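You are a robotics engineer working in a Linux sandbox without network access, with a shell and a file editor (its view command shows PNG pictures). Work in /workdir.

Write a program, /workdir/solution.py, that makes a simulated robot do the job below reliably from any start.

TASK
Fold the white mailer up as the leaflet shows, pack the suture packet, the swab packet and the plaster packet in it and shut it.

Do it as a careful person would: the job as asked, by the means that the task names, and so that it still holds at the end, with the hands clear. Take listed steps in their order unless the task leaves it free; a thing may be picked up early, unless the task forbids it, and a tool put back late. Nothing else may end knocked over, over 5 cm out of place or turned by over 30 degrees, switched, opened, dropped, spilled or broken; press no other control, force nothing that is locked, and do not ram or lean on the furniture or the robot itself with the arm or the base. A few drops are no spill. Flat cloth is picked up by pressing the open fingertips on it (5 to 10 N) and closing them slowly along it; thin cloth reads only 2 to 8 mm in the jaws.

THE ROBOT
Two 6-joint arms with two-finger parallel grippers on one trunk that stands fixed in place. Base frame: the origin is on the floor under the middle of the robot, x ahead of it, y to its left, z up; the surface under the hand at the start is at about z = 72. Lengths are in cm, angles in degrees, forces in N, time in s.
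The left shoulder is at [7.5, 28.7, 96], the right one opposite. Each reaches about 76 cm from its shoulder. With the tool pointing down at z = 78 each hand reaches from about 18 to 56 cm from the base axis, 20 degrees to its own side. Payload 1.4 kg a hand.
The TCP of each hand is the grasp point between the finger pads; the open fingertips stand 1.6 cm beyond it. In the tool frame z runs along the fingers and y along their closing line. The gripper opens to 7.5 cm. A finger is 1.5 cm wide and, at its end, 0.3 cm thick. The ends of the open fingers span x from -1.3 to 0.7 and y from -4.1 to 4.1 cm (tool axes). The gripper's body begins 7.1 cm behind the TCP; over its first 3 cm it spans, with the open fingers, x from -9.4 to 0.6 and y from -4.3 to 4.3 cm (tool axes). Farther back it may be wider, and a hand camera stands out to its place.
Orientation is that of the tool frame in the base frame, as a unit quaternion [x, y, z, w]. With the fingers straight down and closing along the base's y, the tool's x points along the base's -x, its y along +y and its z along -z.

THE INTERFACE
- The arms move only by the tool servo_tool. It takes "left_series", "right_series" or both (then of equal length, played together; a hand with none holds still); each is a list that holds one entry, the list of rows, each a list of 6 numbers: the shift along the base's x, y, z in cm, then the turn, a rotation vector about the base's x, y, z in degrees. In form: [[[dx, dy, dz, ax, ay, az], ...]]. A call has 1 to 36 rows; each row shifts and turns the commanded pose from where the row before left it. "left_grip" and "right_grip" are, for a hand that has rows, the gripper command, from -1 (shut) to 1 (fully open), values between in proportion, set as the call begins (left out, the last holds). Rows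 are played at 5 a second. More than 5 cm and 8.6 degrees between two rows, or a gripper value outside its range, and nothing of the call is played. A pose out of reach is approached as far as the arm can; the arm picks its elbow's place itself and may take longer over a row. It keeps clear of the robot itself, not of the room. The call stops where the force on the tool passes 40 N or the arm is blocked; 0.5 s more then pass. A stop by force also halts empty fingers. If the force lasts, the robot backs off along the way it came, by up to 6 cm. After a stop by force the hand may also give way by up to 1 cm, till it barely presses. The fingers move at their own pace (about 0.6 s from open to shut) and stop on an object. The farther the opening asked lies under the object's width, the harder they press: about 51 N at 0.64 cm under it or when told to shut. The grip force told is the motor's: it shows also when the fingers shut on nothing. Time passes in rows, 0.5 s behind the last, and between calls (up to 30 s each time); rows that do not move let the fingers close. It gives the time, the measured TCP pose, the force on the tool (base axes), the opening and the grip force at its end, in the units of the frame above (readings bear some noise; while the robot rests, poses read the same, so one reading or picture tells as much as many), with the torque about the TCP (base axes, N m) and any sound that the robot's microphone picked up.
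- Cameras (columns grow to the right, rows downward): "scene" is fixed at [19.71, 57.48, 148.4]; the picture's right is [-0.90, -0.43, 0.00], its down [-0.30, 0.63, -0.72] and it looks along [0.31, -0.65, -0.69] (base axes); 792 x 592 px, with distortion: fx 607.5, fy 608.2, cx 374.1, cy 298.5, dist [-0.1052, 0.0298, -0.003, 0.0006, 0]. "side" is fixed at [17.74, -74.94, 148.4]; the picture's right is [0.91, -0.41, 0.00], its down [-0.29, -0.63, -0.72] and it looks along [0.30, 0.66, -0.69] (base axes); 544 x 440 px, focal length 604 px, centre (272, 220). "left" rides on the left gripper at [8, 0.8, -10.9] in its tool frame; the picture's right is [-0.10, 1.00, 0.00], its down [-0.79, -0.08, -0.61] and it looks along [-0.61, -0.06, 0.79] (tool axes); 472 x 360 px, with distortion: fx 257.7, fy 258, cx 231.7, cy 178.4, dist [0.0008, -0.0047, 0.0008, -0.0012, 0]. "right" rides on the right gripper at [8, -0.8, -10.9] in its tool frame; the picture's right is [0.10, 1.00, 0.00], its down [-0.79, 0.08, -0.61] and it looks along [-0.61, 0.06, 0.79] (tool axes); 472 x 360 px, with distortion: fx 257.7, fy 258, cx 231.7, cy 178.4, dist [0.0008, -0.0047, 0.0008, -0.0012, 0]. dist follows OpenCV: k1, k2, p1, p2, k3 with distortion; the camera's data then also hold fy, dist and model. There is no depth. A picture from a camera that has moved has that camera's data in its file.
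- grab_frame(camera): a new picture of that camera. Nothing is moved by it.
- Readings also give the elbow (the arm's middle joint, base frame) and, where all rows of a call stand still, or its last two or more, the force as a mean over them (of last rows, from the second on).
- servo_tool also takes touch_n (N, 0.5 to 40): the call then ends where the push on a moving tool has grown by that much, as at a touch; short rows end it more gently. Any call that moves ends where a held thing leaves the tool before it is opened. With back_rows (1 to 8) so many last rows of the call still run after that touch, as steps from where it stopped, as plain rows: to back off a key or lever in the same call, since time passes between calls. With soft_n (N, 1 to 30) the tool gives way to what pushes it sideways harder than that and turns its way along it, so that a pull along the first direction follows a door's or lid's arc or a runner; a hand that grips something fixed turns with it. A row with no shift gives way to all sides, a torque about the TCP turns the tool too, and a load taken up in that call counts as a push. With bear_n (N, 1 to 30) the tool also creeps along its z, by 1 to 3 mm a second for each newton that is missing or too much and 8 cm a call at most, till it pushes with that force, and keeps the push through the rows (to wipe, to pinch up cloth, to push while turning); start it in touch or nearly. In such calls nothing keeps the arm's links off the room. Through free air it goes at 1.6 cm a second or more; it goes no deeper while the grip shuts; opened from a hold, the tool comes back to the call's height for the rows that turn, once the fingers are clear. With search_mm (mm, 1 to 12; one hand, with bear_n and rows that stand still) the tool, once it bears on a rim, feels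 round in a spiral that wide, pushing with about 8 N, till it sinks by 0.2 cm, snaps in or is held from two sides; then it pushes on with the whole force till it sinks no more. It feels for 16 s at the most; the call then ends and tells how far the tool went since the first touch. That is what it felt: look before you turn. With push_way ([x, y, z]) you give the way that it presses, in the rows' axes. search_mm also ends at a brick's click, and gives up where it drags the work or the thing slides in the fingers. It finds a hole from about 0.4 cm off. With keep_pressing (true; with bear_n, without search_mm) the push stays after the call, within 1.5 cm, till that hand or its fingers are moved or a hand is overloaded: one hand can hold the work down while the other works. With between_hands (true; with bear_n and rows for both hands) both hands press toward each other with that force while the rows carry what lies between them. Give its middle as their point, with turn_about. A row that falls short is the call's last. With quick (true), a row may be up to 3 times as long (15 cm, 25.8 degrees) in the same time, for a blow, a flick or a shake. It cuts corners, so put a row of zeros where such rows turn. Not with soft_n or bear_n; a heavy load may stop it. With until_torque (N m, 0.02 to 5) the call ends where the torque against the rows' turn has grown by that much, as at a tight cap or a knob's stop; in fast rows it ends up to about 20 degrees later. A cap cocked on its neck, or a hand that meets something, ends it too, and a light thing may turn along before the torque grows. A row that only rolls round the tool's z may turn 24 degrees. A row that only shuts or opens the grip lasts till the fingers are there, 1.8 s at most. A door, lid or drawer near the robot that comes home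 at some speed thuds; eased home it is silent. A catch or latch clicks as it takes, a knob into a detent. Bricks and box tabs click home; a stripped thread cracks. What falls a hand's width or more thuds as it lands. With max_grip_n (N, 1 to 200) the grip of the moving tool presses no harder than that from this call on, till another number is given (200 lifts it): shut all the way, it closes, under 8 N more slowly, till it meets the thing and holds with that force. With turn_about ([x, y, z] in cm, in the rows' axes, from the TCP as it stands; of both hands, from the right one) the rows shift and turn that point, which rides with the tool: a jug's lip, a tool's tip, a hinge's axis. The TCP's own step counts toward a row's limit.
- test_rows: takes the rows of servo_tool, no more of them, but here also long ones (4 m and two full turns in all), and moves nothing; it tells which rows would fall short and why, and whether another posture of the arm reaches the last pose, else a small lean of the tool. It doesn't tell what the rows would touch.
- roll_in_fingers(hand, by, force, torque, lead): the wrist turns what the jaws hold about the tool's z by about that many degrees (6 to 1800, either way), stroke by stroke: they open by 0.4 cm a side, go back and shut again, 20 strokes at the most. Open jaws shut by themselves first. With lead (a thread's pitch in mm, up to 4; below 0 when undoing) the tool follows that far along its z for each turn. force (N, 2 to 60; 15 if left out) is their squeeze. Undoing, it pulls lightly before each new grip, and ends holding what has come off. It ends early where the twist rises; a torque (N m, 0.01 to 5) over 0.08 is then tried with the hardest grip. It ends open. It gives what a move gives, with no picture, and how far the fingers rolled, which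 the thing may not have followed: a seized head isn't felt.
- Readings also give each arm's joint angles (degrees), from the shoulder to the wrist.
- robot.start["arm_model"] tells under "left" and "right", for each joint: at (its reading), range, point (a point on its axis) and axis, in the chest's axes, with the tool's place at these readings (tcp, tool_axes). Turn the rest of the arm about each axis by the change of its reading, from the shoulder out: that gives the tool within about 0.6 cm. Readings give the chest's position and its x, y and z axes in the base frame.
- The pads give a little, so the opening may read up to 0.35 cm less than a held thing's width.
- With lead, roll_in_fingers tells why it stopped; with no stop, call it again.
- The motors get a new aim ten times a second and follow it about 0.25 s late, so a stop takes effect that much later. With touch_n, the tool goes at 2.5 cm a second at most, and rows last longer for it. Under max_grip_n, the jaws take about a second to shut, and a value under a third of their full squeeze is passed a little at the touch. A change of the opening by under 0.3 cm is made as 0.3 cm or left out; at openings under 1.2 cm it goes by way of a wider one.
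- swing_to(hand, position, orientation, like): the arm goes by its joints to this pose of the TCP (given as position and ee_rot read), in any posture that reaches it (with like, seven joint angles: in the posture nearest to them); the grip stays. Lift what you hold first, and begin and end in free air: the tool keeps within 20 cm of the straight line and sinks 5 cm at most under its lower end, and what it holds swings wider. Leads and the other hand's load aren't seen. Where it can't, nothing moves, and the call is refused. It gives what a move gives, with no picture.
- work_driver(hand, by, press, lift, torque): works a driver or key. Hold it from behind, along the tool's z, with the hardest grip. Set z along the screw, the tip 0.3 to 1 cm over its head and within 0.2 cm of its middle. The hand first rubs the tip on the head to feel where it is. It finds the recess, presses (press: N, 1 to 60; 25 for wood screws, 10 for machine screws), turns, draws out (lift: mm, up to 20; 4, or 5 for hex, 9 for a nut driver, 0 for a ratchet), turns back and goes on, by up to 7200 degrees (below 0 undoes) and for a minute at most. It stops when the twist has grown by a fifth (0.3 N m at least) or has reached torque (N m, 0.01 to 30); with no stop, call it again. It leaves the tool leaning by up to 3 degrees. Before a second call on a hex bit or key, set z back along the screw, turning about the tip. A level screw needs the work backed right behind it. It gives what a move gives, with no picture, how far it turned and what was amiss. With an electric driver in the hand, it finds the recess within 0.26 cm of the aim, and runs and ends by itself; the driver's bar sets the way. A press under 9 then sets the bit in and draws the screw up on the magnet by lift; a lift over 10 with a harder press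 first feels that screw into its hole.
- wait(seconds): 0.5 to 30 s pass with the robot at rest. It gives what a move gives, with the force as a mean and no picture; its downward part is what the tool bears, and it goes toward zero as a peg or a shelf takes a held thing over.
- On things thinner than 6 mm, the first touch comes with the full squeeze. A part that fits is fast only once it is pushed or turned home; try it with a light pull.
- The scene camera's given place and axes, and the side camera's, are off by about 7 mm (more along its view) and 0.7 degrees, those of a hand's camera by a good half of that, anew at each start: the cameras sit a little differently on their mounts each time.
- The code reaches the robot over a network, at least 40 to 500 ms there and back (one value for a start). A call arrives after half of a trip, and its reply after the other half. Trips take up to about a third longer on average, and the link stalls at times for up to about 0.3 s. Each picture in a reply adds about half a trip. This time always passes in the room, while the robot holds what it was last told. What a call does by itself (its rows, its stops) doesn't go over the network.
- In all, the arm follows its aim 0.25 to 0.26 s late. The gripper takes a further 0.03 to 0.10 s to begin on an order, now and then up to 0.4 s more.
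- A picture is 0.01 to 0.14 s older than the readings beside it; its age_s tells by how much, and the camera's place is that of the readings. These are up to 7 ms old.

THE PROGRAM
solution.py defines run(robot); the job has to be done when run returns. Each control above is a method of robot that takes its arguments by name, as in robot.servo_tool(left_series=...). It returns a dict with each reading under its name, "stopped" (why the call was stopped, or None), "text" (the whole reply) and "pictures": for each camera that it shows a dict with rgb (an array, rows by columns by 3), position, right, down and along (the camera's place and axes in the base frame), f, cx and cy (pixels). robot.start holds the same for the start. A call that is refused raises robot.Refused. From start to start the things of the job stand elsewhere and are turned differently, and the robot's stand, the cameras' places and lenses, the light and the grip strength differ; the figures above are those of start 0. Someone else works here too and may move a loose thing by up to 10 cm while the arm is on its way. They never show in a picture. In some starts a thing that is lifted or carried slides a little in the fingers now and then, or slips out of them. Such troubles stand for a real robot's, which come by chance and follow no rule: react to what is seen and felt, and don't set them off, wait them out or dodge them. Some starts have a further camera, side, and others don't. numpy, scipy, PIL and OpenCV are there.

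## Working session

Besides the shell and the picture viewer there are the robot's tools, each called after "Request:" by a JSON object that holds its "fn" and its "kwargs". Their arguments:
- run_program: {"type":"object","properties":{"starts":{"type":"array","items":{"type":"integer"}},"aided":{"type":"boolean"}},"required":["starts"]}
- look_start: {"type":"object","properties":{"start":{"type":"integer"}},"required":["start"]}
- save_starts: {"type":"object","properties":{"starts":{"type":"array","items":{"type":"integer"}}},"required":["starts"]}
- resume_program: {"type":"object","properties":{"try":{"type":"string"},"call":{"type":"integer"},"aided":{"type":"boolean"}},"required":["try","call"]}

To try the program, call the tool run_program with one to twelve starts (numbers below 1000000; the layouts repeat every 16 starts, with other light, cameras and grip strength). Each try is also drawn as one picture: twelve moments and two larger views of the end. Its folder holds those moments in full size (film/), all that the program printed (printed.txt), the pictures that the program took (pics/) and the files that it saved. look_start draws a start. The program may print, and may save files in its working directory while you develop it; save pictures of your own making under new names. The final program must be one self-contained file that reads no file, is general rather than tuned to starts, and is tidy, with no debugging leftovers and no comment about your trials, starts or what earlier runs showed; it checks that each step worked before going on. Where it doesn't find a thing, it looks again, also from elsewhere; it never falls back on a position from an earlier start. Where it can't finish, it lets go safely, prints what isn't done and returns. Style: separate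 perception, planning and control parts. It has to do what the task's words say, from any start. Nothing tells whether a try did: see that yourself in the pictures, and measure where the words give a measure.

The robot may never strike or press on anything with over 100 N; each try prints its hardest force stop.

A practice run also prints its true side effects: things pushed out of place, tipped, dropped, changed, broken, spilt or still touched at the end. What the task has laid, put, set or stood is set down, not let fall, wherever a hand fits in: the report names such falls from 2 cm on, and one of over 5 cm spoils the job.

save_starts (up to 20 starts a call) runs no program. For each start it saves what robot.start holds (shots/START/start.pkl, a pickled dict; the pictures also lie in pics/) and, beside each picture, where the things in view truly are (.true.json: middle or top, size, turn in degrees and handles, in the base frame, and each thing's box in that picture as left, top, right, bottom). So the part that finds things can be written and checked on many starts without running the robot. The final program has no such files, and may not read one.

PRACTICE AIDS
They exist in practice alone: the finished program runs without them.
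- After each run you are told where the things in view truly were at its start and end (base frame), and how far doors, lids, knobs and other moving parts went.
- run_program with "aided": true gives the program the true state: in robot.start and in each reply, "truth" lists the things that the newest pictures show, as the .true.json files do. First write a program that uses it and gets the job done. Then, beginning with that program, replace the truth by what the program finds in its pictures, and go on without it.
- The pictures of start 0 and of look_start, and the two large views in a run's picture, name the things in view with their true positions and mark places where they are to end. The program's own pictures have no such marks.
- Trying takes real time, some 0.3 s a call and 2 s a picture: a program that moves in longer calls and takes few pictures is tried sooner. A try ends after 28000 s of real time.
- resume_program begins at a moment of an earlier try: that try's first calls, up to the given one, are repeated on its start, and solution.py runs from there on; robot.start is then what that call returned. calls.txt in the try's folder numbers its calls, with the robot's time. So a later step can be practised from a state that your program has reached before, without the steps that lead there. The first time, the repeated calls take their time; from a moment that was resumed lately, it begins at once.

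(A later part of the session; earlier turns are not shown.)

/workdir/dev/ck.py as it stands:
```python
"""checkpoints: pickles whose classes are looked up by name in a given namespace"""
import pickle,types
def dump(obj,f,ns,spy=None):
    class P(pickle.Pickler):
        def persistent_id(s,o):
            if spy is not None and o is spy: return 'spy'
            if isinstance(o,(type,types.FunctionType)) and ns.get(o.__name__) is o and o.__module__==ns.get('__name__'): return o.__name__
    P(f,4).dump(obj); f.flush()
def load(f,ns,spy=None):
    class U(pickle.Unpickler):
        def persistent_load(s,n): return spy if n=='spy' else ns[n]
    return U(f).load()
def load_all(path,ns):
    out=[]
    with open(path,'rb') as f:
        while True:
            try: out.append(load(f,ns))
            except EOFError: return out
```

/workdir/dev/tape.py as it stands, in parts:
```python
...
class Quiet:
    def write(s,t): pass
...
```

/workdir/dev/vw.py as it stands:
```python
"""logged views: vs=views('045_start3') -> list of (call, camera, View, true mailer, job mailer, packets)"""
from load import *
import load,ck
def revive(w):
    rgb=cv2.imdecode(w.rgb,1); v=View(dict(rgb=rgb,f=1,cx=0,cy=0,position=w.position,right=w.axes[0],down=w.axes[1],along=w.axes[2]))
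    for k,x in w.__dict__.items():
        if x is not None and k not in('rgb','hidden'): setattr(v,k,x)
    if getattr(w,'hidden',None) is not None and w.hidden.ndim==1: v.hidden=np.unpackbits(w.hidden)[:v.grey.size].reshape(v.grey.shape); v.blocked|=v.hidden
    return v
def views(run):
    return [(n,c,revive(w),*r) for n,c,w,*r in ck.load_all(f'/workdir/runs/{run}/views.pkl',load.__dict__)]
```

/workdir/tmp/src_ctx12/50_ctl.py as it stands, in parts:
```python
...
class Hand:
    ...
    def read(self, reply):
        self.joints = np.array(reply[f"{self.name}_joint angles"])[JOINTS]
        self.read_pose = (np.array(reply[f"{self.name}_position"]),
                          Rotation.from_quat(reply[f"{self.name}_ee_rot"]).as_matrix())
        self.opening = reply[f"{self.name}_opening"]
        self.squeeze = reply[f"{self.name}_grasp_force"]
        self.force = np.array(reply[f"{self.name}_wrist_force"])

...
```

```bash
cd /workdir; cat src/60_moves.py
```

```text
# ======================================================================================
# Control: the moves of the hands on the mailer and the packets
# ======================================================================================

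SIDE_WALL_U = -1.5      # where the fingers work on a side wall, clear of the standing lid
LID_V = -1.5            # ... and on the lid


class Moves:
    def __init__(self, robot):
        self.crew = Crew(robot)
        self.mailer, self.pins = None, {}

    def place(self, side):
        return Place(self.mailer, side)

    def pinch_fold(self, pinch, now):
        """Rolls up a flap that is folded by `now`, without pulling on the rest of the blank."""
        crew, side, root = self.crew, pinch.side, pinch.root(now)
        hand, dip = crew.hands[side], 4 if now < 5 else -1

        def pressing(share, opening, force=24, pace=STEADY, dip=0):
            return pinch.waypoint(self.mailer, root, share, opening, force, pace, dip)

        first = pressing(0, OPEN, 0, SLOW, dip)
        crew.swing(raised(first, 8), openings={side: OPEN})
        crew.approach(raised(first, 1.5))
        crew.follow(first, replace(first, push=24 * DOWN))
        root[:2] = self.place(side).local(hand.point(first.at))[:2]
        crew.follow(pressing(0, OPEN - 0.6, pace=0.1, dip=dip), openings={side: 0},
                    max_grip_n=pinch.bite if now < 5 else 9, rest=3)
        if now < 20:
            crew.follow(pressing(0.5, hand.opening - 0.3), pressing(1, hand.opening - 0.8, 16))
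        else:
            for share in (0.17, 0.33, 0.5, 0.67, 0.83, 1, 1, 1, 1, 1):
                narrower = max(hand.opening - 0.9, 0)
                crew.follow(pressing(share, max(hand.opening - 0.5, 0), 24 - 8 * share), openings={side: narrower}, max_grip_n=12)
        for share, force in ((0.9, 5), (0.7, 2), (0.4, 0)):
            wider = min(hand.opening + 2, OPEN)
            crew.follow(pressing(share, wider, force, 2), openings={side: wider}, max_grip_n=200)
            root += 0.3 * pinch.inward
        crew.follow(raised(pressing(0.2, OPEN, 0), 1.5), raised(pressing(0.1, OPEN, 0, 2), 9), openings={side: OPEN})
        self.stand_by(side)

    def stand_by(self, *sides):
        mailer = facing_robot(self.mailer, 8)
        self.crew.swing(*(standby(Place(mailer, side)) for side in sides), openings=dict.fromkeys(sides, OPEN))

    def pin(self, side, point, turn, force=20, opening=0):
        """Holds the mailer down with the fingertips."""
        crew, at = self.crew, self.place(side)
        goal = at(point, turn, SLOW, at=lowest(turn))
        crew.swing(raised(goal, 12), openings={side: opening})
        crew.approach(replace(raised(goal, 1.5), pace=STEADY))
        crew.follow(goal, replace(goal, push=force * DOWN))
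        self.pins[side] = point, turn, goal.at, force

    def unpin(self, side):
        _, turn, corner, _ = self.pins.pop(side)
        at = self.place(side)
        goal = at(at.local(self.crew.hands[side].point(corner)), turn, SLOW, at=corner)
        self.crew.follow(goal, raised(goal, 1.5), replace(raised(goal, 12), pace=FAST))
        self.stand_by(side)

    @contextmanager
    def holding(self, side, let_go):
        """While one hand holds, the other works. After trouble, that one backs off before the first lets go."""
        try:
            yield
        except Trouble:
            self.back_off(-side)
            raise
        finally:
            let_go(side)

    def pinned(self, side, *how):
        self.pin(side, *how)
        return self.holding(side, self.unpin)

    def push_along(self, there, back):
        side = there[0].side
        self.crew.swing(there[0], openings={side: 0})
        self.crew.follow(*there, rest=4)
        self.crew.follow(*back)
        self.stand_by(side)

    def drag(self, side, shift):
        """Presses the fingertips on the middle of the flat blank and draws it along the table."""
        turn = posture(145)
        self.pin(side, MIDDLE, rotation([0, 0, -side * self.mailer.yaw]) @ turn, 10, OPEN)
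        first = Waypoint(side, self.crew.hands[side].point(lowest(turn)), self.crew.hands[side].pose()[1],
                         9 * DOWN + 3 * unit(shift), lowest(turn), 0.8)
        last = replace(first, point=first.point + shift)
        self.mailer = self.mailer.moved_to(*self.mailer.pose + 0.8 * shift)
        self.crew.follow(first, last, replace(last, push=3 * DOWN))
        self.unpin(side)

    def look_from(self, *poses):
        """The views of the hands' cameras from these poses."""
        views = []
        for goal in poses:
            self.crew.swing(goal, openings={goal.side: OPEN})
            views.append(self.crew.look(goal.side))
        return views

    def hold_ears(self, side, force=10):
        """Presses the edges of the open fingers on both ears. Gives a move that draws the walls to some folds by them."""
        crew, at, hand = self.crew, self.place(side), self.crew.hands[side]
        first, opening = on_ears(at, (90, 90), 0)
        crew.swing(at((-4, 19, 16), posture(180, 10, -30)), at((-2, 14, 11), EDGES_DOWN), openings={side: opening})
        crew.approach(replace(raised(first, 1.2), pace=STEADY))
        crew.follow(first, replace(first, push=0.7 * force * DOWN))
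        higher = np.clip(hand.point(EDGE)[2] - first.point[2], -0.5, 0.5)

        def draw(walls, share=1.0):
            goal, width = on_ears(at, walls, share)
            crew.follow(replace(raised(goal, higher), push=force * DOWN), openings={side: width}, max_grip_n=15)

        return draw

    def let_go_of_ears(self, side):
        at, hand = self.place(side), self.crew.hands[side]
        goal = at(at.local(hand.point(EDGE)), EDGES_DOWN, SLOW, at=EDGE)
        self.crew.follow(goal, replace(raised(goal, 3), pace=STEADY), at((-2, 14, 11), EDGES_DOWN, 2))
        self.crew.swing(at((-4, 19, 16), posture(180, 10, -30)))
        self.stand_by(side)

    def lift_side_wall(self, side):
        """Takes the inner wall by its faces and lifts it, which raises the outer wall."""
        crew, at = self.crew, self.place(side)
        outer, top, inner = (part(side, name) for name in ("outer wall", "wall top", "inner wall"))
        now, bent = self.mailer.folds[outer], self.mailer.bend(side)

        def at_wall(rise, bend, lever, gap=0.0, opening=0.0, pace=STEADY):
            turn = posture(180, 28, max(rise + bend, 35) - 90)
            point = at.behind(inner, (SIDE_WALL_U, 16.3 + lever), gap, {outer: rise, top: 0, inner: bend})
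            return at(np.maximum(point, [-np.inf, -np.inf, 0.7]), turn, pace, at=fingertip(turn, -1, opening))

        bend = max(bent, 35 - now)
        first = at_wall(now, bent, 8.5, 1.5, 3.2)
        crew.swing(raised(first, 6), openings={side: 3.2})
        crew.approach(raised(first, 1.5))
        crew.follow(first, at_wall(now, bent, 5.2, 1.2, 3.2), at_wall(now, bend, 4.5, 0, 3.2), at_wall(now, bend, 2.5, 0, 3.2))
        crew.follow(at_wall(now + 12, bend, 2.5, opening=0.3), openings={side: 0}, max_grip_n=12, rest=3)
        if crew.hands[side].opening < 0.1:
            raise Trouble("the inner wall is not between the fingers")
        most = np.clip(105 - bent, 50, 72)
        crew.follow(*(at_wall(rise, min(np.interp(rise, (15, most), (bend, max(bent, 20))), 112 - rise), 2.5, opening=0.3)
                      for rise in steps(min(now + 20, most), most, 10)))
        crew.follow(at_wall(40, max(bent, 15), 3.5, 0.5, 4), openings={side: 4}, max_grip_n=200)
        crew.follow(at_wall(40, max(bent, 15), 9, 1.5, 4, 2))
        self.stand_by(side)

    def astride(self, side, v, z, force=0):
        """Waypoint of fingers on both sides of a side wall."""
        return self.place(side)((SIDE_WALL_U, v, z), posture(180, 28), 0.7, force * DOWN)

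    def roll_side_wall(self, side):
        """Pushes the outer wall upright, rolls the inner wall over the ears and presses the narrow top flat.

        The upper finger works close to the top, so that the top's own crease gives and not only the inner wall's.
        """
        crew, at, outer = self.crew, self.place(side), part(side, "outer wall")
        now, leaning, opening = self.mailer.folds[outer], posture(180, 28, -58), 3.2

        def on_outer_wall(v, z, lean, inward=0, down=0, pace=0.5):
            turn = posture(180, 28, -lean)
            return at((SIDE_WALL_U, v, z), turn, pace, (0, -inward, -down), fingertip(turn, -1, opening))

        name, v, finger = (outer, 14.5, -1) if self.mailer.bend(side) > 80 else (part(side, "inner wall"), 18.5, 1)
        up = [at(at.behind(name, (SIDE_WALL_U, v), 0.1, {outer: rise}), leaning, at=fingertip(leaning, finger, opening))
              for rise in steps(now, max(now, 80), 15)]
        outside = replace(up[0], point=up[0].point + at.axes @ [0, 2.5, 0.5], pace=2)
        crew.swing(backed(outside, 5), openings={side: opening})
        crew.approach(outside)
        on_ridge = on_outer_wall(9.6, 3.6, 58, 0, 12)
        crew.follow(*up, on_outer_wall(9.4, 5.2, 58, 2), rest=2, max_grip_n=200)
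        crew.follow(on_outer_wall(9.6, 4.5, 58, 0, 6), on_ridge)
        _, v, z = at.local(crew.hands[side].point(on_ridge.at))
        crew.follow(on_outer_wall(v, z - 0.4, 58, 1, 30), rest=2)
        crew.follow(on_outer_wall(9.5, 3.4, 55, 0, 6, 2), on_outer_wall(9.6, 3, 25, 0, 2, STEADY))

    def seat_side_wall(self, side):
        """Squeezes the two layers of a side wall together and presses them down, so that the tabs click home."""
        crew, hand, clicks = self.crew, self.crew.hands[side], self.crew.clicks
        crew.follow(self.astride(side, 8.2, 1.3))
        crew.follow(self.astride(side, 8.7, 1.3), openings={side: 2}, max_grip_n=30)
        for _ in range(4):
            crew.follow(self.astride(side, 9, 1.4), openings={side: 0}, max_grip_n=45, rest=4)
            if hand.opening < 1.15:
                break
            crew.follow(self.astride(side, 9, 1.4, 10), self.astride(side, 9, 1.7))
        for squeeze, force in ((10, 24), (12, 26)):
            if crew.clicks < clicks + 2:
                crew.grip(side, 0, squeeze, rest=2)
                crew.follow(self.astride(side, 9, 1.2, force), rest=2)
                crew.follow(self.astride(side, 9, 1.4))
        for opening, v in ((3.5, 8.7), (5.5, 8.5), (OPEN, 8.5)):
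            crew.follow(self.astride(side, v, 2.8), openings={side: opening}, max_grip_n=200)
        crew.follow(self.astride(side, 8.5, 7), self.astride(side, 9, 11), replace(self.astride(side, 14, 14), pace=FAST))

    def slide(self, way, arrived):
        """Takes the standing front wall between the fingers and slides the mailer along by it."""
        crew, first, last = self.crew, way[0], way[-1]
        crew.swing(raised(first, 8), openings={first.side: 5})
        crew.approach(replace(backed(first, 4), pace=2), first)
        if not 0.1 < crew.grip(first.side, 0, 25) < 1:
            raise Trouble("the front wall is not between the fingers")
        self.mailer = arrived
        crew.follow(*(raised(goal, 0.2) for goal in way), last)
        crew.grip(first.side, 5, rest=2)
        crew.follow(backed(last, 4), replace(raised(last, 8), pace=FAST))

    def check_hold(self, side, packet):
        if abs(self.crew.hands[side].opening - packet.width) > 0.8:
            raise Trouble(f"the {packet.name} is not in the fingers")

    def take_packet(self, packet, grasp):
        crew = self.crew
        crew.approach(replace(backed(grasp, 3), pace=2))
        crew.follow(grasp)
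        crew.grip(grasp.side, 0, 10)
        self.check_hold(grasp.side, packet)
        crew.follow(raised(grasp, 4))
        self.check_hold(grasp.side, packet)

    def set_down(self, packet, goal):
        crew = self.crew
        crew.approach(replace(raised(goal, 4), pace=2))
        self.check_hold(goal.side, packet)
        crew.follow(goal)
        crew.grip(goal.side, OPEN, 10, rest=2)
        crew.follow(raised(goal, 3), replace(backed(goal, 9), pace=2))

    def rake(self, side, packet):
        """Draws a packet that is too far off toward the hand's shoulder."""
        x, y, _ = [packet.x, packet.y, 0] - self.crew.hands[side].arm.points[0]
        at, turn = Place(Mailer(packet.x, packet.y, np.degrees(np.arctan2(y, x))), side), posture(180, 44)
        far = max(at.local(corner)[0] for corner in packet.corners())
        behind, near = at((far + 2, 0, 0.8), turn), at((far - 9, 0, 0.8), turn)
        self.crew.swing(backed(raised(behind, 4), 8), raised(behind, 4), openings={side: 3})
        self.crew.follow(behind, near, raised(near, 8))
        x, y, _ = at((-9, 0, 0), turn).point
        return replace(packet, x=x, y=y)

    def put_in(self, side, packet, pitch):
        """Lays the packet that a hand holds into the box, at its level."""
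        crew, at, turn = self.crew, self.place(side), posture(90, max(pitch, -5), 17)
        above = at((-1, 0.5, 11), turn, 2, at=PADS)
        crew.swing(at((-3, 27, 11), turn, at=PADS))
        self.check_hold(side, packet)
        crew.approach(above)
        self.check_hold(side, packet)
        crew.follow(at((1.2, 0.5, 1.9 + packet.level), turn, at=PADS))
        crew.grip(side, packet.width + 0.8, 10, rest=2)
        crew.follow(replace(above, pace=STEADY))

    def look_inside(self, side):
        crew, at, turn = self.crew, self.place(side), posture(90, 13, 15)
        crew.follow(at((-1.5, 0.5, 12), turn, 2, at=PADS), openings={side: 5.5}, max_grip_n=200)
        view = crew.look(side)
        crew.follow(at((-3, 16, 14), turn, FAST, at=PADS))
        return view

    def on_tuck_flap(self, side, fold, lid=None, gap=0.0, push=(0, 0, 0), pace=STEADY):
        """Waypoint of fingers that hold the tuck flap from above, if it and the lid were folded so."""
        at, folds = self.place(side), self.mailer.folds
        lid = folds["lid"] if lid is None else lid
        point = at.behind("tuck flap", (23.3 + gap, 2), -CARD / 2, {"tuck flap": fold, "lid": lid})
        return at(point, posture(90, 15, folds["back wall"] + lid + fold - 90), pace, push)

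    def hold_lid(self, side):
        crew, now = self.crew, self.mailer.folds["tuck flap"]
        above = self.on_tuck_flap(side, now, gap=6.5)
        crew.swing(self.place(side)((0, 16, 26), posture(90, 15)), above, openings={side: 5})
        crew.approach(above)
        crew.follow(self.on_tuck_flap(side, now))
        crew.grip(side, 0, 40)
        if crew.hands[side].opening < 0.1:
            raise Trouble("the tuck flap is not between the fingers")
        crew.follow(self.on_tuck_flap(side, now, push=8 * DOWN))

    def let_go_of_lid(self, side, fold, lid=None):
        crew = self.crew
        crew.follow(self.on_tuck_flap(side, fold, lid))
        crew.grip(side, 4, rest=2)
        crew.follow(self.on_tuck_flap(side, fold, lid, 8.5, pace=2))
        crew.swing(self.place(side)((-3, 16, 24), posture(90, 15)))
        self.stand_by(side)

    def bend_tuck_flap(self, side):
        """With the tuck flap in the fingers: folds it, then eases the lid's stiff crease by leaning the lid forward."""
        now, lid = self.mailer.folds["tuck flap"], self.mailer.folds["lid"]
        self.crew.follow(*(self.on_tuck_flap(side, fold, np.interp(fold, (40, 120), (lid, -28)), push=np.interp(fold, (30, 60), (8, 2)) * DOWN)
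                           for fold in [*steps(now, 120, 10), 90, 65]))
        self.crew.follow(*(self.on_tuck_flap(side, 58 - 0.6 * fold, max(fold, lid), push=(-onward, 0, -4))
                           for fold, onward in ((0, 0), (10, 3), (20, 3), (30, 2), (38, 1))))
        self.let_go_of_lid(side, 56, max(16, lid))

    def pin_side_wall(self, side, force=16):
        """Holds the box down with one fingertip on top of a side wall; the other one finds the wall's outer face."""
        crew, at, turn = self.crew, self.place(side), posture(180, 28, -50)
        goal = at((1, 8.85, HEIGHT + CARD), turn, SLOW, at=fingertip(turn, 1, 1.2))
        crew.swing(replace(goal, point=goal.point + at.axes @ [0, 6, 5]), openings={side: 1.2})
        crew.approach(replace(goal, point=goal.point + at.axes @ [0, 1.2, 0.5], pace=STEADY))
        crew.follow(goal, replace(goal, push=(at.axes @ [0, -1, -force])))

    def let_go_of_side_wall(self, side):
        at, hand = self.place(side), self.crew.hands[side]
        goal = Waypoint(side, hand.point(), hand.pose()[1], np.zeros(3), TIP, SLOW)
        self.crew.follow(goal, *(replace(goal, point=goal.point + at.axes @ shift, pace=pace)
                                 for shift, pace in (([0, 0.8, 0.1], SLOW), ([0, 2.5, 0.6], STEADY), ([0, 7, 5], FAST))),
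                         openings={side: 2})
        self.stand_by(side)

    def on_lid(self, side, lid, lean, opening, gap=0.0, force=3):
        """Waypoint of the rear finger on the lid, if that leant by `lid` from the upright."""
        at, turn = self.place(side), posture(90, 15, lean)
        point = at.behind("lid", (17.5, LID_V), gap, {"lid": lid + 90 - self.mailer.folds["back wall"]})
        return at(point, turn, 0.6, force * DOWN, fingertip(turn, -1, opening))

    def lower_lid(self, side, radius=9.55):
        """One finger keeps the tuck flap bent just enough to pass the front wall while the other brings the lid down."""
        crew, at, hand = self.crew, self.place(side), self.crew.hands[side]
        back = self.mailer.folds["back wall"] - 90
        now, bent = back + self.mailer.folds["lid"], self.mailer.folds["tuck flap"]
        hinge = at.behind("lid", (11.72, LID_V), -CARD / 2, {})

        def polar(which):
            u, _, z = at.local(hand.point(fingertip(hand.pose()[1], which, hand.opening) * [1, side, 1])) - hinge
            return np.hypot(u, z), np.degrees(np.arctan2(-u, z))

        turn, widest = posture(90, 15), 5.8
        over = [at(at.behind("tuck flap", (26.4, LID_V), 0, {"tuck flap": fold, "lid": now - back + 0.15 * (fold - bent)}),
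                   turn, 0.6, rotation([0, -30, 0]) @ [0, 0, -2], fingertip(turn, 1, widest)) for fold in steps(bent, 108, 12)]
        first = replace(over[0], push=np.zeros(3))
        crew.swing(replace(first, point=first.point + at.axes @ [0, 12, 2.5]), openings={side: widest})
        crew.approach(replace(raised(first, 2), pace=2))
        crew.follow(first, *over[1:])
        inward, onward = 2.3, 1.5
        for angles in ((52, 60, 68, 75, 81, 85, 85), (75, 70, 70, 81, 85, 85)):
            for angle in angles:
                turn, about_hinge = posture(90, 15, np.clip(angle - 66, 0, 14)), rotation([0, -angle, 0])
                opening = max(hand.opening - 0.4, 4.4)
                crew.follow(at(hinge + about_hinge @ [0, 0, radius], turn, 0.7, about_hinge @ [-onward, 0, -inward],
                               fingertip(turn, 1, opening)), openings={side: opening})
                distance, reached = polar(1)
                inward = np.clip(inward + 1.2 * (distance - radius) - 0.15, -1, 4.5)
                onward = np.clip(onward + 0.3 * (angle - reached), 0, 7)
            if polar(-1)[1] > 61:
                break
            radius, inward, onward = radius - 0.5, inward + 0.5, 1.5
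        else:
            raise Trouble("the lid does not come down")
        crew.follow(self.on_lid(side, 71, 14, 5.4, force=6), openings={side: 5.4})
        crew.follow(self.on_lid(side, 74, 3, 6, force=6), self.on_lid(side, 78, 0, 7, force=6), openings={side: 7})

    def press_lid_home(self, side):
        shut = self.on_lid(side, 90, 0, 7)
        self.crew.follow(shut, replace(shut, push=12 * DOWN), rest=3)
        self.crew.follow(shut, self.on_lid(side, 90, 0, 7, 2, 0), replace(self.on_lid(side, 90, 0, 7, 10, 0), pace=2))
        self.stand_by(side)

    def back_off(self, *sides):
        """Lets go of whatever these hands hold or press, and takes them up and out of the way."""
        for side in sides:
            hand = self.crew.hands[side]
            hand.forget_plan()
            here = Waypoint(side, hand.point(), hand.pose()[1], np.zeros(3), TIP, STEADY)
            clear = backed(here, 4)
            clear = replace(raised(clear, max(TABLE_Z + 14 - clear.point[2], 0)), pace=2)
            opening = min(hand.opening + 2.5, OPEN)
            for goal in (here, backed(here, 4), clear) if here.point[2] < TABLE_Z + 16 else ():
                with suppress(Trouble):
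                    self.crew.follow(goal, openings={side: opening}, max_grip_n=200)
        for side in sorted(sides, key=lambda side: -side * self.crew.hands[side].point()[1]):
            with suppress(Trouble):
                self.stand_by(side)
```

```bash
cd /workdir; cat src/70_job.py; cat dev/e8.py; cat tmp/q7.py
```

```text
# ======================================================================================
# The job
# ======================================================================================

FRONT, BACK, LID, TUCK = "front wall", "back wall", "lid", "tuck flap"
SIDE_PIN = (0, 18, CARD), posture(90, 38), 22, OPEN     # on a side wall that still lies flat
FLOOR_PIN = (-1, 3.6, CARD), posture(90, 30, 8), 15


class Job(Moves):
    def __init__(self, robot):
        super().__init__(robot)
        self.station = None     # the pose (x, y, yaw) in which the mailer is worked on
        self.bare = None        # the cells of the table's map on which a packet may be put
        self.packets = {packet.name: packet for packet in PACKETS}      # those outside the box
        self.stirred = {}       # creases that were worked on since the last survey, and their likely folds

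    def fold(self, name):
        return self.mailer.folds[name]

    def do(self):
        self.achieve("finding the blank", lambda: self.station is not None, self.get_bearings)
        for side in SIDES:
            self.work("creasing an inner wall", lambda: self.mailer.bend(side) > 15, self.crease_inner_wall, side, tries=5)
        self.work("raising the front wall", lambda: self.fold(FRONT) > 72, self.raise_front_wall)
        self.work("raising the back wall", lambda: self.fold(BACK) > 70, self.raise_back_wall, tries=5)
        self.station[0] = max(self.station[0], 41)      # leaves the wrists room in front of the trunk
        for side in SIDES:
            self.work("folding the ears in", lambda: not self.open_ears(side), self.fold_ears, side)
        for side in (RIGHT, LEFT):
            self.work("locking a side wall", lambda: self.mailer.is_locked(side), self.lock_side_wall, side, tries=5)
        for name in ("plaster packet", "suture packet", "swab packet"):
            self.work(f"packing the {name}", lambda: name not in self.packets, self.pack, name, tries=6)
        self.work("shutting the lid", self.is_shut, self.shut)

    def achieve(self, what, done, step, *arguments, tries=4):
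        """Repeats a step till its result is seen."""
        for _ in range(tries):
            if done():
                return
            try:
                step(*arguments)
            except Trouble as trouble:
                print(f"{what}: {trouble}")
                self.recover()
        if not done():
            raise GiveUp(what)

    def work(self, what, done, step, *arguments, tries=4):
        """The same for a step that needs the mailer at the work place."""
        def in_place():
            self.achieve("laying the mailer straight", self.is_in_place, self.put_in_place, tries=12)
            step(*arguments)

        self.achieve(what, done, in_place, tries=tries)

    def recover(self):
        if self.station is not None:
            self.back_off(*SIDES)
            try:
                self.survey(*SIDES)
            except Trouble as trouble:
                raise GiveUp("finding the mailer again") from trouble

    # ---- Looking

    def get_bearings(self):
        """Finds the blank, calibrates the arms and cameras on it, and chooses the work place."""
        crew = self.crew
        crew.swing(*map(parked, SIDES), openings=dict.fromkeys(SIDES, OPEN))
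        blank = self.search_blank()
        views = [self.look_from(*calibration_looks(blank, side), parked(side)) for side in SIDES]
        self.mailer = calibrate_arms([crew.hands[side].arm for side in SIDES], views, blank)
        if self.mailer is None:
            raise Trouble("the hands' cameras disagree about the blank")
        for name in crew.fixed_cameras:
            view = crew.look(name)
            aim_roughly(view, self.mailer, 3.2)
            if fit_edges([view], self.mailer, (8, 5, 3, 3), camera=(1, 1)).support.sum() > 100:
                crew.fixed_poses[name] = view.position, view.axes
        views = self.look_over_table()
        self.bare = bare_table(views, self.mailer)
        edge = max(table_edge(view, self.mailer) for view in views)
        self.bare &= MAP_X > edge + 1
        self.station = np.array([np.clip(edge + HALF_DEPTH + 1, 36, 43), 0, 0])
        self.stand_by(*SIDES)
        self.survey(*SIDES)

    def search_blank(self):
        fits = [find_blank(self.crew.look(name)) for name in self.crew.fixed_cameras]
        if max(fit.support.sum() for fit in fits) < 120:
            fits += [find_blank(view) for side in SIDES for view in self.look_from(*table_looks(side))]
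        best = max(fits, key=lambda fit: fit.support.sum())
        if best.support.sum() < 60:
            raise Trouble("the blank is not in sight")
        return best.mailer

    def look_over_table(self):
        """Notes where the packets are that can be seen from afar; gives the hands' views."""
        views = [view for side in SIDES for view in self.look_from(*table_looks(side))]
        fixed = [self.crew.look(name) for name in self.crew.fixed_poses]
        for name, packet in self.packets.items():
            found, _ = min((find_packet(view, packet) for view in views + fixed), key=lambda match: match[1])
            self.packets[name] = found or replace(packet, x=np.nan)
        return views

    def survey(self, *sides):
        """Measures the mailer's place and folds with the cameras of these hands, which stand by."""
        views = [self.crew.look(side) for side in sides]
        fit = track_mailer(views, self.mailer, self.stirred)
        if fit.share < 0.62 and len(sides) > 1:
            views += self.look_from(*(second_look(facing_robot(self.mailer), side) for side in sides))
            self.stand_by(*sides)
            fit = track_mailer(views, self.mailer, self.stirred)
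        if fit.share < 0.5:
            raise Trouble("the mailer is not seen clearly")
        self.mailer, self.stirred = fit.mailer, {}

    # ---- The packets

    def reach_for(self, name):
        """Brings a hand over a packet, till its camera shows the packet where it was expected. Gives the grasp."""
        for _ in range(6):
            if np.isnan(self.packets[name].x):
                self.look_over_table()
            packet = self.packets[name]
            if np.isnan(packet.x):
                raise Trouble(f"the {name} is not in sight")
            side = LEFT if packet.y > 0 else RIGHT
            arm = self.crew.hands[side].arm
            grasp = packet_grasp(arm, side, packet)
            if grasp is None:
                self.packets[name] = self.rake(side, packet)
                continue
            found, misfit = find_packet(*self.look_from(backed(grasp[0], 9)), packet)
            self.packets[name] = found or replace(packet, x=np.nan)
            if found and np.hypot(found.x - packet.x, found.y - packet.y) < (1.5 if misfit < 0.3 else 0.7):
                if abs(wrapped(found.yaw - packet.yaw, 180)) < 12:
                    return moved_along(grasp[0], packet, found), grasp[1]
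        raise Trouble(f"the {name} can't be reached")

    @contextmanager
    def carrying(self, name):
        """Holds a packet; if the way fails with the packet still in the fingers, it is put back."""
        grasp, pitch = self.reach_for(name)
        packet = self.packets[name]
        try:
            self.take_packet(packet, grasp)
            yield grasp, pitch
        except Trouble:
            if abs(self.crew.hands[grasp.side].opening - packet.width) < 0.8:
                self.crew.swing(raised(grasp, 9))
                self.set_down(packet, grasp)
            raise

    def move_aside(self, name, needed):
        with self.carrying(name) as (grasp, pitch):
            side, packet = grasp.side, self.packets[name]
            others = [other.corners() for other in self.packets.values() if other.name != name and not np.isnan(other.x)]
            bare = self.bare | cells_under([packet.corners()], 3)
            spot = packet_spot(self.crew.hands[side].arm, side, packet, pitch, needed | cells_under(others, 1.5), bare)
            self.set_down(packet, laid_down(side, spot, pitch))
            self.packets[name] = spot
        self.crew.swing(parked(side))

    def pack(self, name):
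        side, level = LEFT, CARD + PACKET_HEIGHT * (len(PACKETS) - len(self.packets))
        try:
            with self.carrying(name) as (grasp, pitch):
                side = grasp.side
                self.crew.follow(replace(raised(grasp, 9), pace=2))
                self.put_in(side, replace(self.packets[name], level=level), pitch)
        except Trouble as trouble:
            print(f"packing the {name}: {trouble}")
            self.recover()
        if shows_inside(self.look_inside(side), self.mailer, replace(self.packets[name], level=level)):
            del self.packets[name]
        self.stand_by(*SIDES)
        self.survey(*SIDES)

    # ---- The work place

    def is_in_place(self):
        off = self.mailer.pose - self.station
        return self.fold(FRONT) > 55 and -1 < off[0] < 1.6 and abs(off[1]) < 2.5 and abs(wrapped(off[2])) < 5

    def put_in_place(self):
        """One step toward the work place: the way is cleared, the front wall raised, and the mailer slid by that."""
        needed = needed_room(self.mailer, self.station)
        in_the_way = [name for name in self.packets if self.is_in_the_way(name, needed)]
        for name in in_the_way:
            self.achieve(f"moving the {name} aside", lambda: not self.is_in_the_way(name, needed), self.move_aside, name, needed)
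        if not in_the_way:
            arms = {side: hand.arm for side, hand in self.crew.hands.items()}
            if self.fold(FRONT) > 55:
                way, arrived = slide_by_front_wall(arms, self.mailer, self.station)
                self.make_room_for(way[0].side)
                self.slide(way, arrived)
            elif pinch := front_wall_pinch(arms, self.mailer):
                self.make_room_for(pinch.side)
                self.stirred[FRONT] = 23 if self.fold(FRONT) < 15 else 80
                self.pinch_fold(pinch, self.fold(FRONT))
            else:
                side = LEFT if self.mailer.y > 0 else RIGHT
                self.make_room_for(side)
                self.drag(side, np.r_[[self.station[0] - 4, 8 * side] - facing_robot(self.mailer).pose[:2], 0])
        self.stand_by(*SIDES)
        self.survey(*SIDES)

    def make_room_for(self, side):
        self.crew.swing(parked(-side))

    def is_in_the_way(self, name, needed):
        packet = self.packets[name]
        return np.isnan(packet.x) or (cells_under([packet.corners()]) & needed).any()

    # ---- Folding

    def crease_inner_wall(self, side):
        """While the wall lies flat: bends it up a little, so that a finger gets under it later."""
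        self.stirred[part(side, "inner wall")] = 22
        self.pinch_fold(Pinch(side, (0, 16.3), 180, 1, 6.2, pitch=(5, 10), most_inset=0.6, bite=12), self.mailer.bend(side))
        self.survey(side)

    def push(self, side, way, name, likely):
        self.stirred[name] = likely
        self.push_along(*way(self.place(side)))
        self.survey(side)

    def raise_front_wall(self):
        with self.pinned(RIGHT, *SIDE_PIN):
            self.push(LEFT, front_wall_way, FRONT, 80)

    def raise_back_wall(self):
        with self.pinned(RIGHT, *SIDE_PIN):
            if self.fold(BACK) < 8:
                self.stirred[BACK] = 15
                self.pinch_fold(Pinch(LEFT, (HALF_DEPTH, 10.8), 90, 1, 6.0, tilt=42), self.fold(BACK))
                self.survey(LEFT)
            if self.fold(BACK) >= 8:
                self.push(LEFT, back_wall_way, BACK, 78)
        self.survey(*SIDES)

    def open_ears(self, side):
        return [name for name in ("front ear", "back ear") if self.fold(part(side, name)) < 66]

    def fold_ears(self, side):
        with self.pinned(-side, *(FLOOR_PIN if self.mailer.is_locked(-side) else SIDE_PIN)):
            for name in self.open_ears(side):
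                self.push(side, front_ear_way if name == "front ear" else back_ear_way, part(side, name), 78)
        self.survey(*SIDES)

    @contextmanager
    def walls_square(self, side):
        """A hand holds the front and back walls square by its side's ears."""
        draw, aims = self.hold_ears(side), np.full(2, 90.0)
        with self.holding(side, self.let_go_of_ears):
            for share in (0.33, 0.67):
                draw(aims, share)
            for _ in range(4):
                draw(aims)
                self.stirred.update(dict.fromkeys([FRONT, BACK, part(side, "front ear"), part(side, "back ear")], 88))
                self.survey(-side)
                short = 88 - np.array([self.fold(FRONT), self.fold(BACK)])
                if np.abs(short).max() < 2.5:
                    break
                aims += np.clip(short, -6, 6)
            else:
                raise Trouble("the walls don't come square")
            yield

    def lock_side_wall(self, side):
        outer, top, inner = (part(side, name) for name in ("outer wall", "wall top", "inner wall"))
        for other in SIDES:
            if self.fold(part(other, "outer wall")) < 20:
                self.work("folding the ears in", lambda: not self.open_ears(other), self.fold_ears, other)
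        with self.pinned(-side, *FLOOR_PIN) if self.mailer.is_locked(-side) else self.walls_square(-side):
            if self.fold(outer) < 20:
                self.stirred.update({outer: 32, inner: self.fold(inner)})
                self.lift_side_wall(side)
                self.survey(side)
            if self.fold(outer) >= 15:
                self.stirred.update({outer: 90, top: 90, inner: 90})
                self.roll_side_wall(side)
                self.seat_side_wall(side)
                self.stand_by(side)
        self.stirred.update({FRONT: 78, BACK: 78})
        self.survey(*SIDES)

    # ---- Shutting

    def is_shut(self):
        return self.fold(BACK) + self.fold(LID) > 174 and self.fold(TUCK) > 75

    def fold_wing(self, side):
        self.hold_lid(-side)
        self.stirred.update({LID: self.fold(LID), part(side, "lid wing"): 94})
        with self.holding(-side, lambda holder: self.let_go_of_lid(holder, self.fold(TUCK))):
            self.push_along(*wing_way(self.place(side)))
        self.survey(*SIDES)

    def fold_tuck_flap(self):
        self.hold_lid(LEFT)
        self.pin_side_wall(RIGHT)
        self.stirred.update({LID: 15, TUCK: 54})
        with self.holding(RIGHT, self.let_go_of_side_wall):
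            self.bend_tuck_flap(LEFT)
        self.survey(*SIDES)

    def shut(self):
        for side in SIDES:
            self.work("folding a wing in", lambda: self.fold(part(side, "lid wing")) > 86, self.fold_wing, side)
        self.work("folding the tuck flap", lambda: self.fold(TUCK) > 40, self.fold_tuck_flap)
        self.pin_side_wall(RIGHT)
        self.stirred.update({LID: 91, TUCK: 90})
        with self.holding(RIGHT, self.let_go_of_side_wall):
            self.lower_lid(LEFT)
        self.press_lid_home(LEFT)
        self.survey(*SIDES)


def run(robot):
    job = Job(robot)
    try:
        job.do()
        print("The mailer is folded, packed and shut.")
    except GiveUp as step:
        print(f"Not done: {step}, and what comes after it.")
    with suppress(Trouble):
        job.crew.swing(*map(parked, SIDES), openings=dict.fromkeys(SIDES, OPEN))
import time
_track=track_mailer
def track_mailer(views,before,stirred):
    t=time.process_time(); fit=_track(views,before,stirred); track_mailer.last=f'{len(views)}v {time.process_time()-t:.1f}s {fit.share:.2f}/{fit.expected.sum():.0f}'; return fit
_survey=Job.survey
OVERRIDE=True
def _checked_survey(self,*sides):
    spy=self.crew.robot; lost=None
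    try: _survey(self,*sides)
    except Trouble as e: lost=e
    if not spy.truth:
        spy.say(spy.n,'SEEN',track_mailer.last,self.mailer.pose,*[f'{short(n)}={v:.0f}' for n,v in self.mailer.folds.items() if abs(v)>3],'LOST' if lost else '')
        if lost: raise lost
        return
    T,M,ages=spy.true_mailer(),self.mailer,spy.ages(); d=(M.origin-T.origin)@about_z(T.yaw); dy=wrapped(M.yaw-T.yaw)
    far=SIDE_NAME[-sides[0]] if len(sides)==1 else '#'
    err={n:whole_fold(M,n)-whole_fold(T,n) for n in FLAPS if ages[n]<len(sides) and not n.startswith(far)}
    wrong=[n for n,e in err.items() if abs(e)>15]; off=np.linalg.norm(d)>.9 or abs(dy)>3.5
    spy.say(spy.n,'SEEN',track_mailer.last,f'd {d[0]:.2f} {d[1]:.2f} {dy:.1f}',*[f'{short(n)}{whole_fold(T,n):.0f}{e:+.0f}' for n,e in err.items() if abs(e)>3.5],'WRONG' if wrong or off else '','LOST' if lost else '')
    if OVERRIDE and (wrong or off or lost):
        self.mailer=replace(T,folds={n:T.folds[n] if ages[n]<len(sides) else M.folds[n] for n in CREASES}); self.stirred={}
    elif lost: raise lost
Job.survey=_checked_survey
_take=Crew.take
def _timed_take(self,reply):
    if reply.get('t',0)>1750 and not getattr(self,'late',0): self.late=1; raise GiveUp('dev time limit')
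    return _take(self,reply)
Crew.take=_timed_take
from tk import *
import ck,load
ST=pickle.load(open('/workdir/shots/10/start.pkl','rb')); arms={s:Arm(ST,s) for s in SIDES}; ims=[]
for run in sys.argv[1:]:
    V=views(run); L=[l for l in open(f'/workdir/runs/{run}/log.txt') if 'BEARINGS' in l][0]; n=int(L.split()[0])
    g=[v for v in V if v[0]<n-2 and v[7]=='look_from'][-6:]; M=g[-1][4]; W=[v[2] for v in g]
    bare=bare_table(W,M); edge=max(table_edge(v,M) for v in W); bare&=MAP_X>edge+1; station=np.array([np.clip(edge+HALF_DEPTH+1,36,43),0,0])
    P={p.name:min((find_packet(v,p) for v in W),key=lambda m:m[1])[0] for p in PACKETS}; needed=needed_room(M,station); txt=[]
    im=np.zeros(MAP_X.shape+(3,),np.uint8)
    for v in W[::-1]:
        a,seen=from_above(v,v.rgb); im[seen]=a[seen][:,::-1]
    im[bare]=(im[bare]*.7+np.array([0,60,0])).astype(np.uint8); im[needed]=(im[needed]*.7+np.array([70,0,0])).astype(np.uint8)
    for name,p in P.items():
        if p is None: txt.append(name+' NOT SEEN'); continue
        if (cells_under([p.corners()])&needed).any():
            side=LEFT if p.y>0 else RIGHT; gr=packet_grasp(arms[side],side,p)
            try:
                P[name]=q=packet_spot(arms[side],side,p,gr[1],needed|cells_under([o.corners() for o in P.values() if o and o.name!=name],1.5),bare|cells_under([p.corners()],3))
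                im[cells_under([q.corners()])]=(0,0,255); txt.append(f'{name[:3]} p{gr[1]} -> {q.x} {q.y} regrasp {packet_grasp(arms[side],side,q) is not None}')
            except Trouble as e: txt.append(str(e))
    print(run,edge,*txt,sep=' | '); ims.append((run,im[36:140][::-1,::-1].copy()))
tile(ims,3,512,208)
```

```bash
cd /workdir; python3 - <<'E'
import re
s=open('dev/e8.py').read()
s=s.replace("    if not spy.truth:\n","    if not spy.truth or getattr(spy.job,'frame',None) is None:\n")
open('dev/e8.py','w').write(s)
E
cat dev/hooks.py; cat tmp/ed1.py; cat tmp/tk.py
```

```text
# ---------------------------------------------------------------- development hooks
import sys,os,inspect,copy; sys.path.insert(0,'/workdir/dev')
import ck
np.set_printoptions(precision=1,suppress=True,linewidth=200)
def short(n): return n.replace('white mailer ','').replace('right ','R').replace('left ','L').replace(' wall','').replace('wall ','').replace('front ear','fe').replace('back ear','be').replace('lid wing','wing').replace(' flap','').replace('outer','out').replace('inner','in')
_rtj=Hand.command_for
def _spy_rtj(self,q,at=TIP,push=np.zeros(3)): self.at=at; return _rtj(self,q,at,push)
Hand.command_for=_spy_rtj
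_look=Crew.look
def _spy_look(self,camera):
    v=_look(self,camera); s=self.robot
    if isinstance(s,Spy):
        w=copy.copy(v); w.rgb=cv2.imencode('.png',np.ascontiguousarray(v.rgb))[1]; w.grey=w.blocked=None; w.hidden=np.packbits(v.hidden>0)
        ck.dump((s.n,camera,w,s.true_mailer() if s.truth else None,s.job.mailer,{k:t for k,t in s.truth.items() if 'packet' in k},dict(s.job.stirred),inspect.stack(0)[2 if '<' in inspect.stack(0)[1].function else 1].function,s.ages()),s.views,globals())
    return v
Crew.look=_spy_look
class Spy:
    def __init__(s,robot):
        s.robot=robot; s.Refused=robot.Refused; s.start=robot.start; s.n=0; s.log=open('log.txt','w'); s.views=open('views.pkl','wb'); s.truth={}; s.shown={}; s.job=None
        s.resumed=robot.start.get('t',1)>0; s.note(s.start)
        if s.resumed:
            run,n=open('/workdir/dev/resume.txt').read().split(); s.n=int(n)
            s.old,s.truth,s.start,s.extra=ck.load(open(f'/workdir/runs/{run}/ck_{n}.pkl','rb'),globals(),s)
    def mark(s,label='',extra=None):
        ck.dump((s.job,s.truth,dict(s.start,pictures={}),extra),open(f'ck_{s.n}.pkl','wb'),globals(),s); s.say(s.n,'MARK',label)
    def note(s,r):
        for t in r.get('truth') or []: s.truth[t['name']]=dict(t,n=s.n)
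    def ages(s): return {n:s.n-s.truth.get('white mailer '+n,{'n':-999})['n'] for n in CREASES}
    def true_mailer(s):
        m=s.truth['white mailer']; f=dict(s.job.mailer.folds) if s.job.mailer else dict.fromkeys(CREASES,0.)
        f.update({n:s.truth['white mailer '+n]['now'] for n in CREASES if 'white mailer '+n in s.truth})
        M=Mailer(*m['centre'][:2],wrapped(m['yaw']+90),f)
        if getattr(s.job,'frame',None) is not None: a,b=s.job.frame; M=M.moved_to(*(b.origin+about_z(b.yaw-a.yaw)@(M.origin-a.origin))[:2],wrapped(M.yaw+b.yaw-a.yaw))
        return M
    def say(s,*a): print(*a,file=s.log,flush=True)
    def __getattr__(s,name):
        def call(**a):
            s.n+=1; r=getattr(s.robot,name)(**a); s.note(r); who=[f.function for f in inspect.stack(0)[1:7] if f.function not in('play','take','<listcomp>','run','_spy_look')][:2]; txt=''
            if 'white mailer' in s.truth:
                m=s.true_mailer(); ch={n:v for n,v in m.folds.items() if abs(v-s.shown.get(n,0))>2}; s.shown.update(ch); tilt=s.truth['white mailer']['tilt']
                txt=f"box {m.x:.1f} {m.y:.1f} {m.yaw:.0f}{' T%d'%tilt if tilt>1 else ''} | "+' '.join(f'{short(n)}={v:.0f}' for n,v in ch.items())
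            else: m=s.job.mailer
            for side,h in s.job.crew.hands.items():
                if h.name+'_series' in a and m is not None:
                    h.read(r); P=Place(m,side)
                    at=getattr(h,'at',TIP); at=at if abs(at[1])<.01 else np.array([at[0],np.sign(at[1])*h.opening/2,at[2]])
                    txt+=f" | {h.name[0]} {P.local(h.point(at))} F{np.round(P.axes.T@-h.force).astype(int)} op{h.opening:.1f}"+(f" g{h.squeeze:.0f}" if h.squeeze>1 and h.opening>.05 else '')
            s.say(f"{s.n} t{r.get('t',0):.0f} {'<'.join(who)}",txt,*[f'{k}:{v}' for k,v in r.items() if not k.startswith(('left_','right_','chest','left joints','right joints','stopped in')) and k not in('text','t','truth','pictures','taken') and v]); return r
        return call
def dev_job(robot):
    spy=Spy(robot); job=spy.job=Job(spy)
    if spy.resumed:
        crew=job.crew; job.__dict__.update(spy.old.__dict__); crew.__dict__.update(job.crew.__dict__); job.crew=crew
    return spy,job

_achieve=Job.achieve
def _spy_achieve(self,what,done,step,*a,tries=4):
    spy=self.crew.robot
    def logged(*a):
        if 'straight' not in what or True: spy.mark(what)
        try: step(*a)
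        except Trouble as e: spy.say(spy.n,'TROUBLE',e); raise
    _achieve(self,what,done,logged,*a,tries=tries)
Job.achieve=_spy_achieve
_bear=Job.get_bearings
def _spy_bear(self):
    _bear(self); spy=self.crew.robot
    if spy.truth:
        t=spy.true_mailer(); self.frame=t,self.mailer
        spy.say(spy.n,'BEARINGS off',self.mailer.pose-t.pose,'station',self.station,list(self.crew.fixed_poses),*[f"{k[:3]} {np.hypot(p.x-spy.truth[k]['centre'][0],p.y-spy.truth[k]['centre'][1]):.1f}" for k,p in self.packets.items() if k in spy.truth])
    for h in self.crew.hands.values(): spy.say('cal',h.arm.errors)
Job.get_bearings=_spy_bear
def run(robot):
    spy,job=dev_job(robot)
    try: job.do(); print('DONE')
    except GiveUp as e: print('GAVE UP',e)
    spy.mark('end')
    with suppress(Trouble): job.crew.swing(*map(parked,SIDES),openings=dict.fromkeys(SIDES,OPEN))
    job.crew.look('scene')
import re
def sub(f,a,b,n=1):
    s=open(f).read(); assert s.count(a)>=1,(f,a); assert n==0 or s.count(a)==n,(f,a,s.count(a)); open(f,'w').write(s.replace(a,b))
def between(f,a,b,new):
    s=open(f).read(); i=s.index(a); j=s.index(b,i) if b else len(s); open(f,'w').write(s[:i]+new+s[j:])
"tracker prototype helpers"
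import sys; sys.path.insert(0,'/workdir/dev')
from vw import *
import pickle,time,os
def brief(M,ref=None,thr=3): return ' '.join(f"{''.join(w[0] for w in n.split())}{v:.0f}" for n,v in M.folds.items() if abs(v-(ref.folds[n] if ref else 0))>thr)
def crop(view,M,im,k,pad=14):
    px=np.vstack([view.project(c) for c in M.corners()]); h,w=view.grey.shape
    a=np.clip(px.min(0)-pad,0,[w,h]).astype(int)*k; b=np.clip(px.max(0)+pad,0,[w,h]).astype(int)*k
    return im[a[1]:b[1],a[0]:b[0]]
def tile(ims,cols,w=420,h=420,f='/workdir/tmp/m.png'):
    out=[]
    for lab,im in ims:
        s=min(w/im.shape[1],h/im.shape[0]); im=cv2.resize(im,None,fx=s,fy=s,interpolation=cv2.INTER_AREA)[:h,:w]; t=np.zeros((h,w,3),np.uint8); t[:im.shape[0],:im.shape[1]]=im
        cv2.putText(t,str(lab),(3,14),0,.5,(0,0,255),1); out.append(t)
    while len(out)%cols: out.append(out[0]*0)
    cv2.imwrite(f,np.vstack([np.hstack(out[i:i+cols]) for i in range(0,len(out),cols)]))
```

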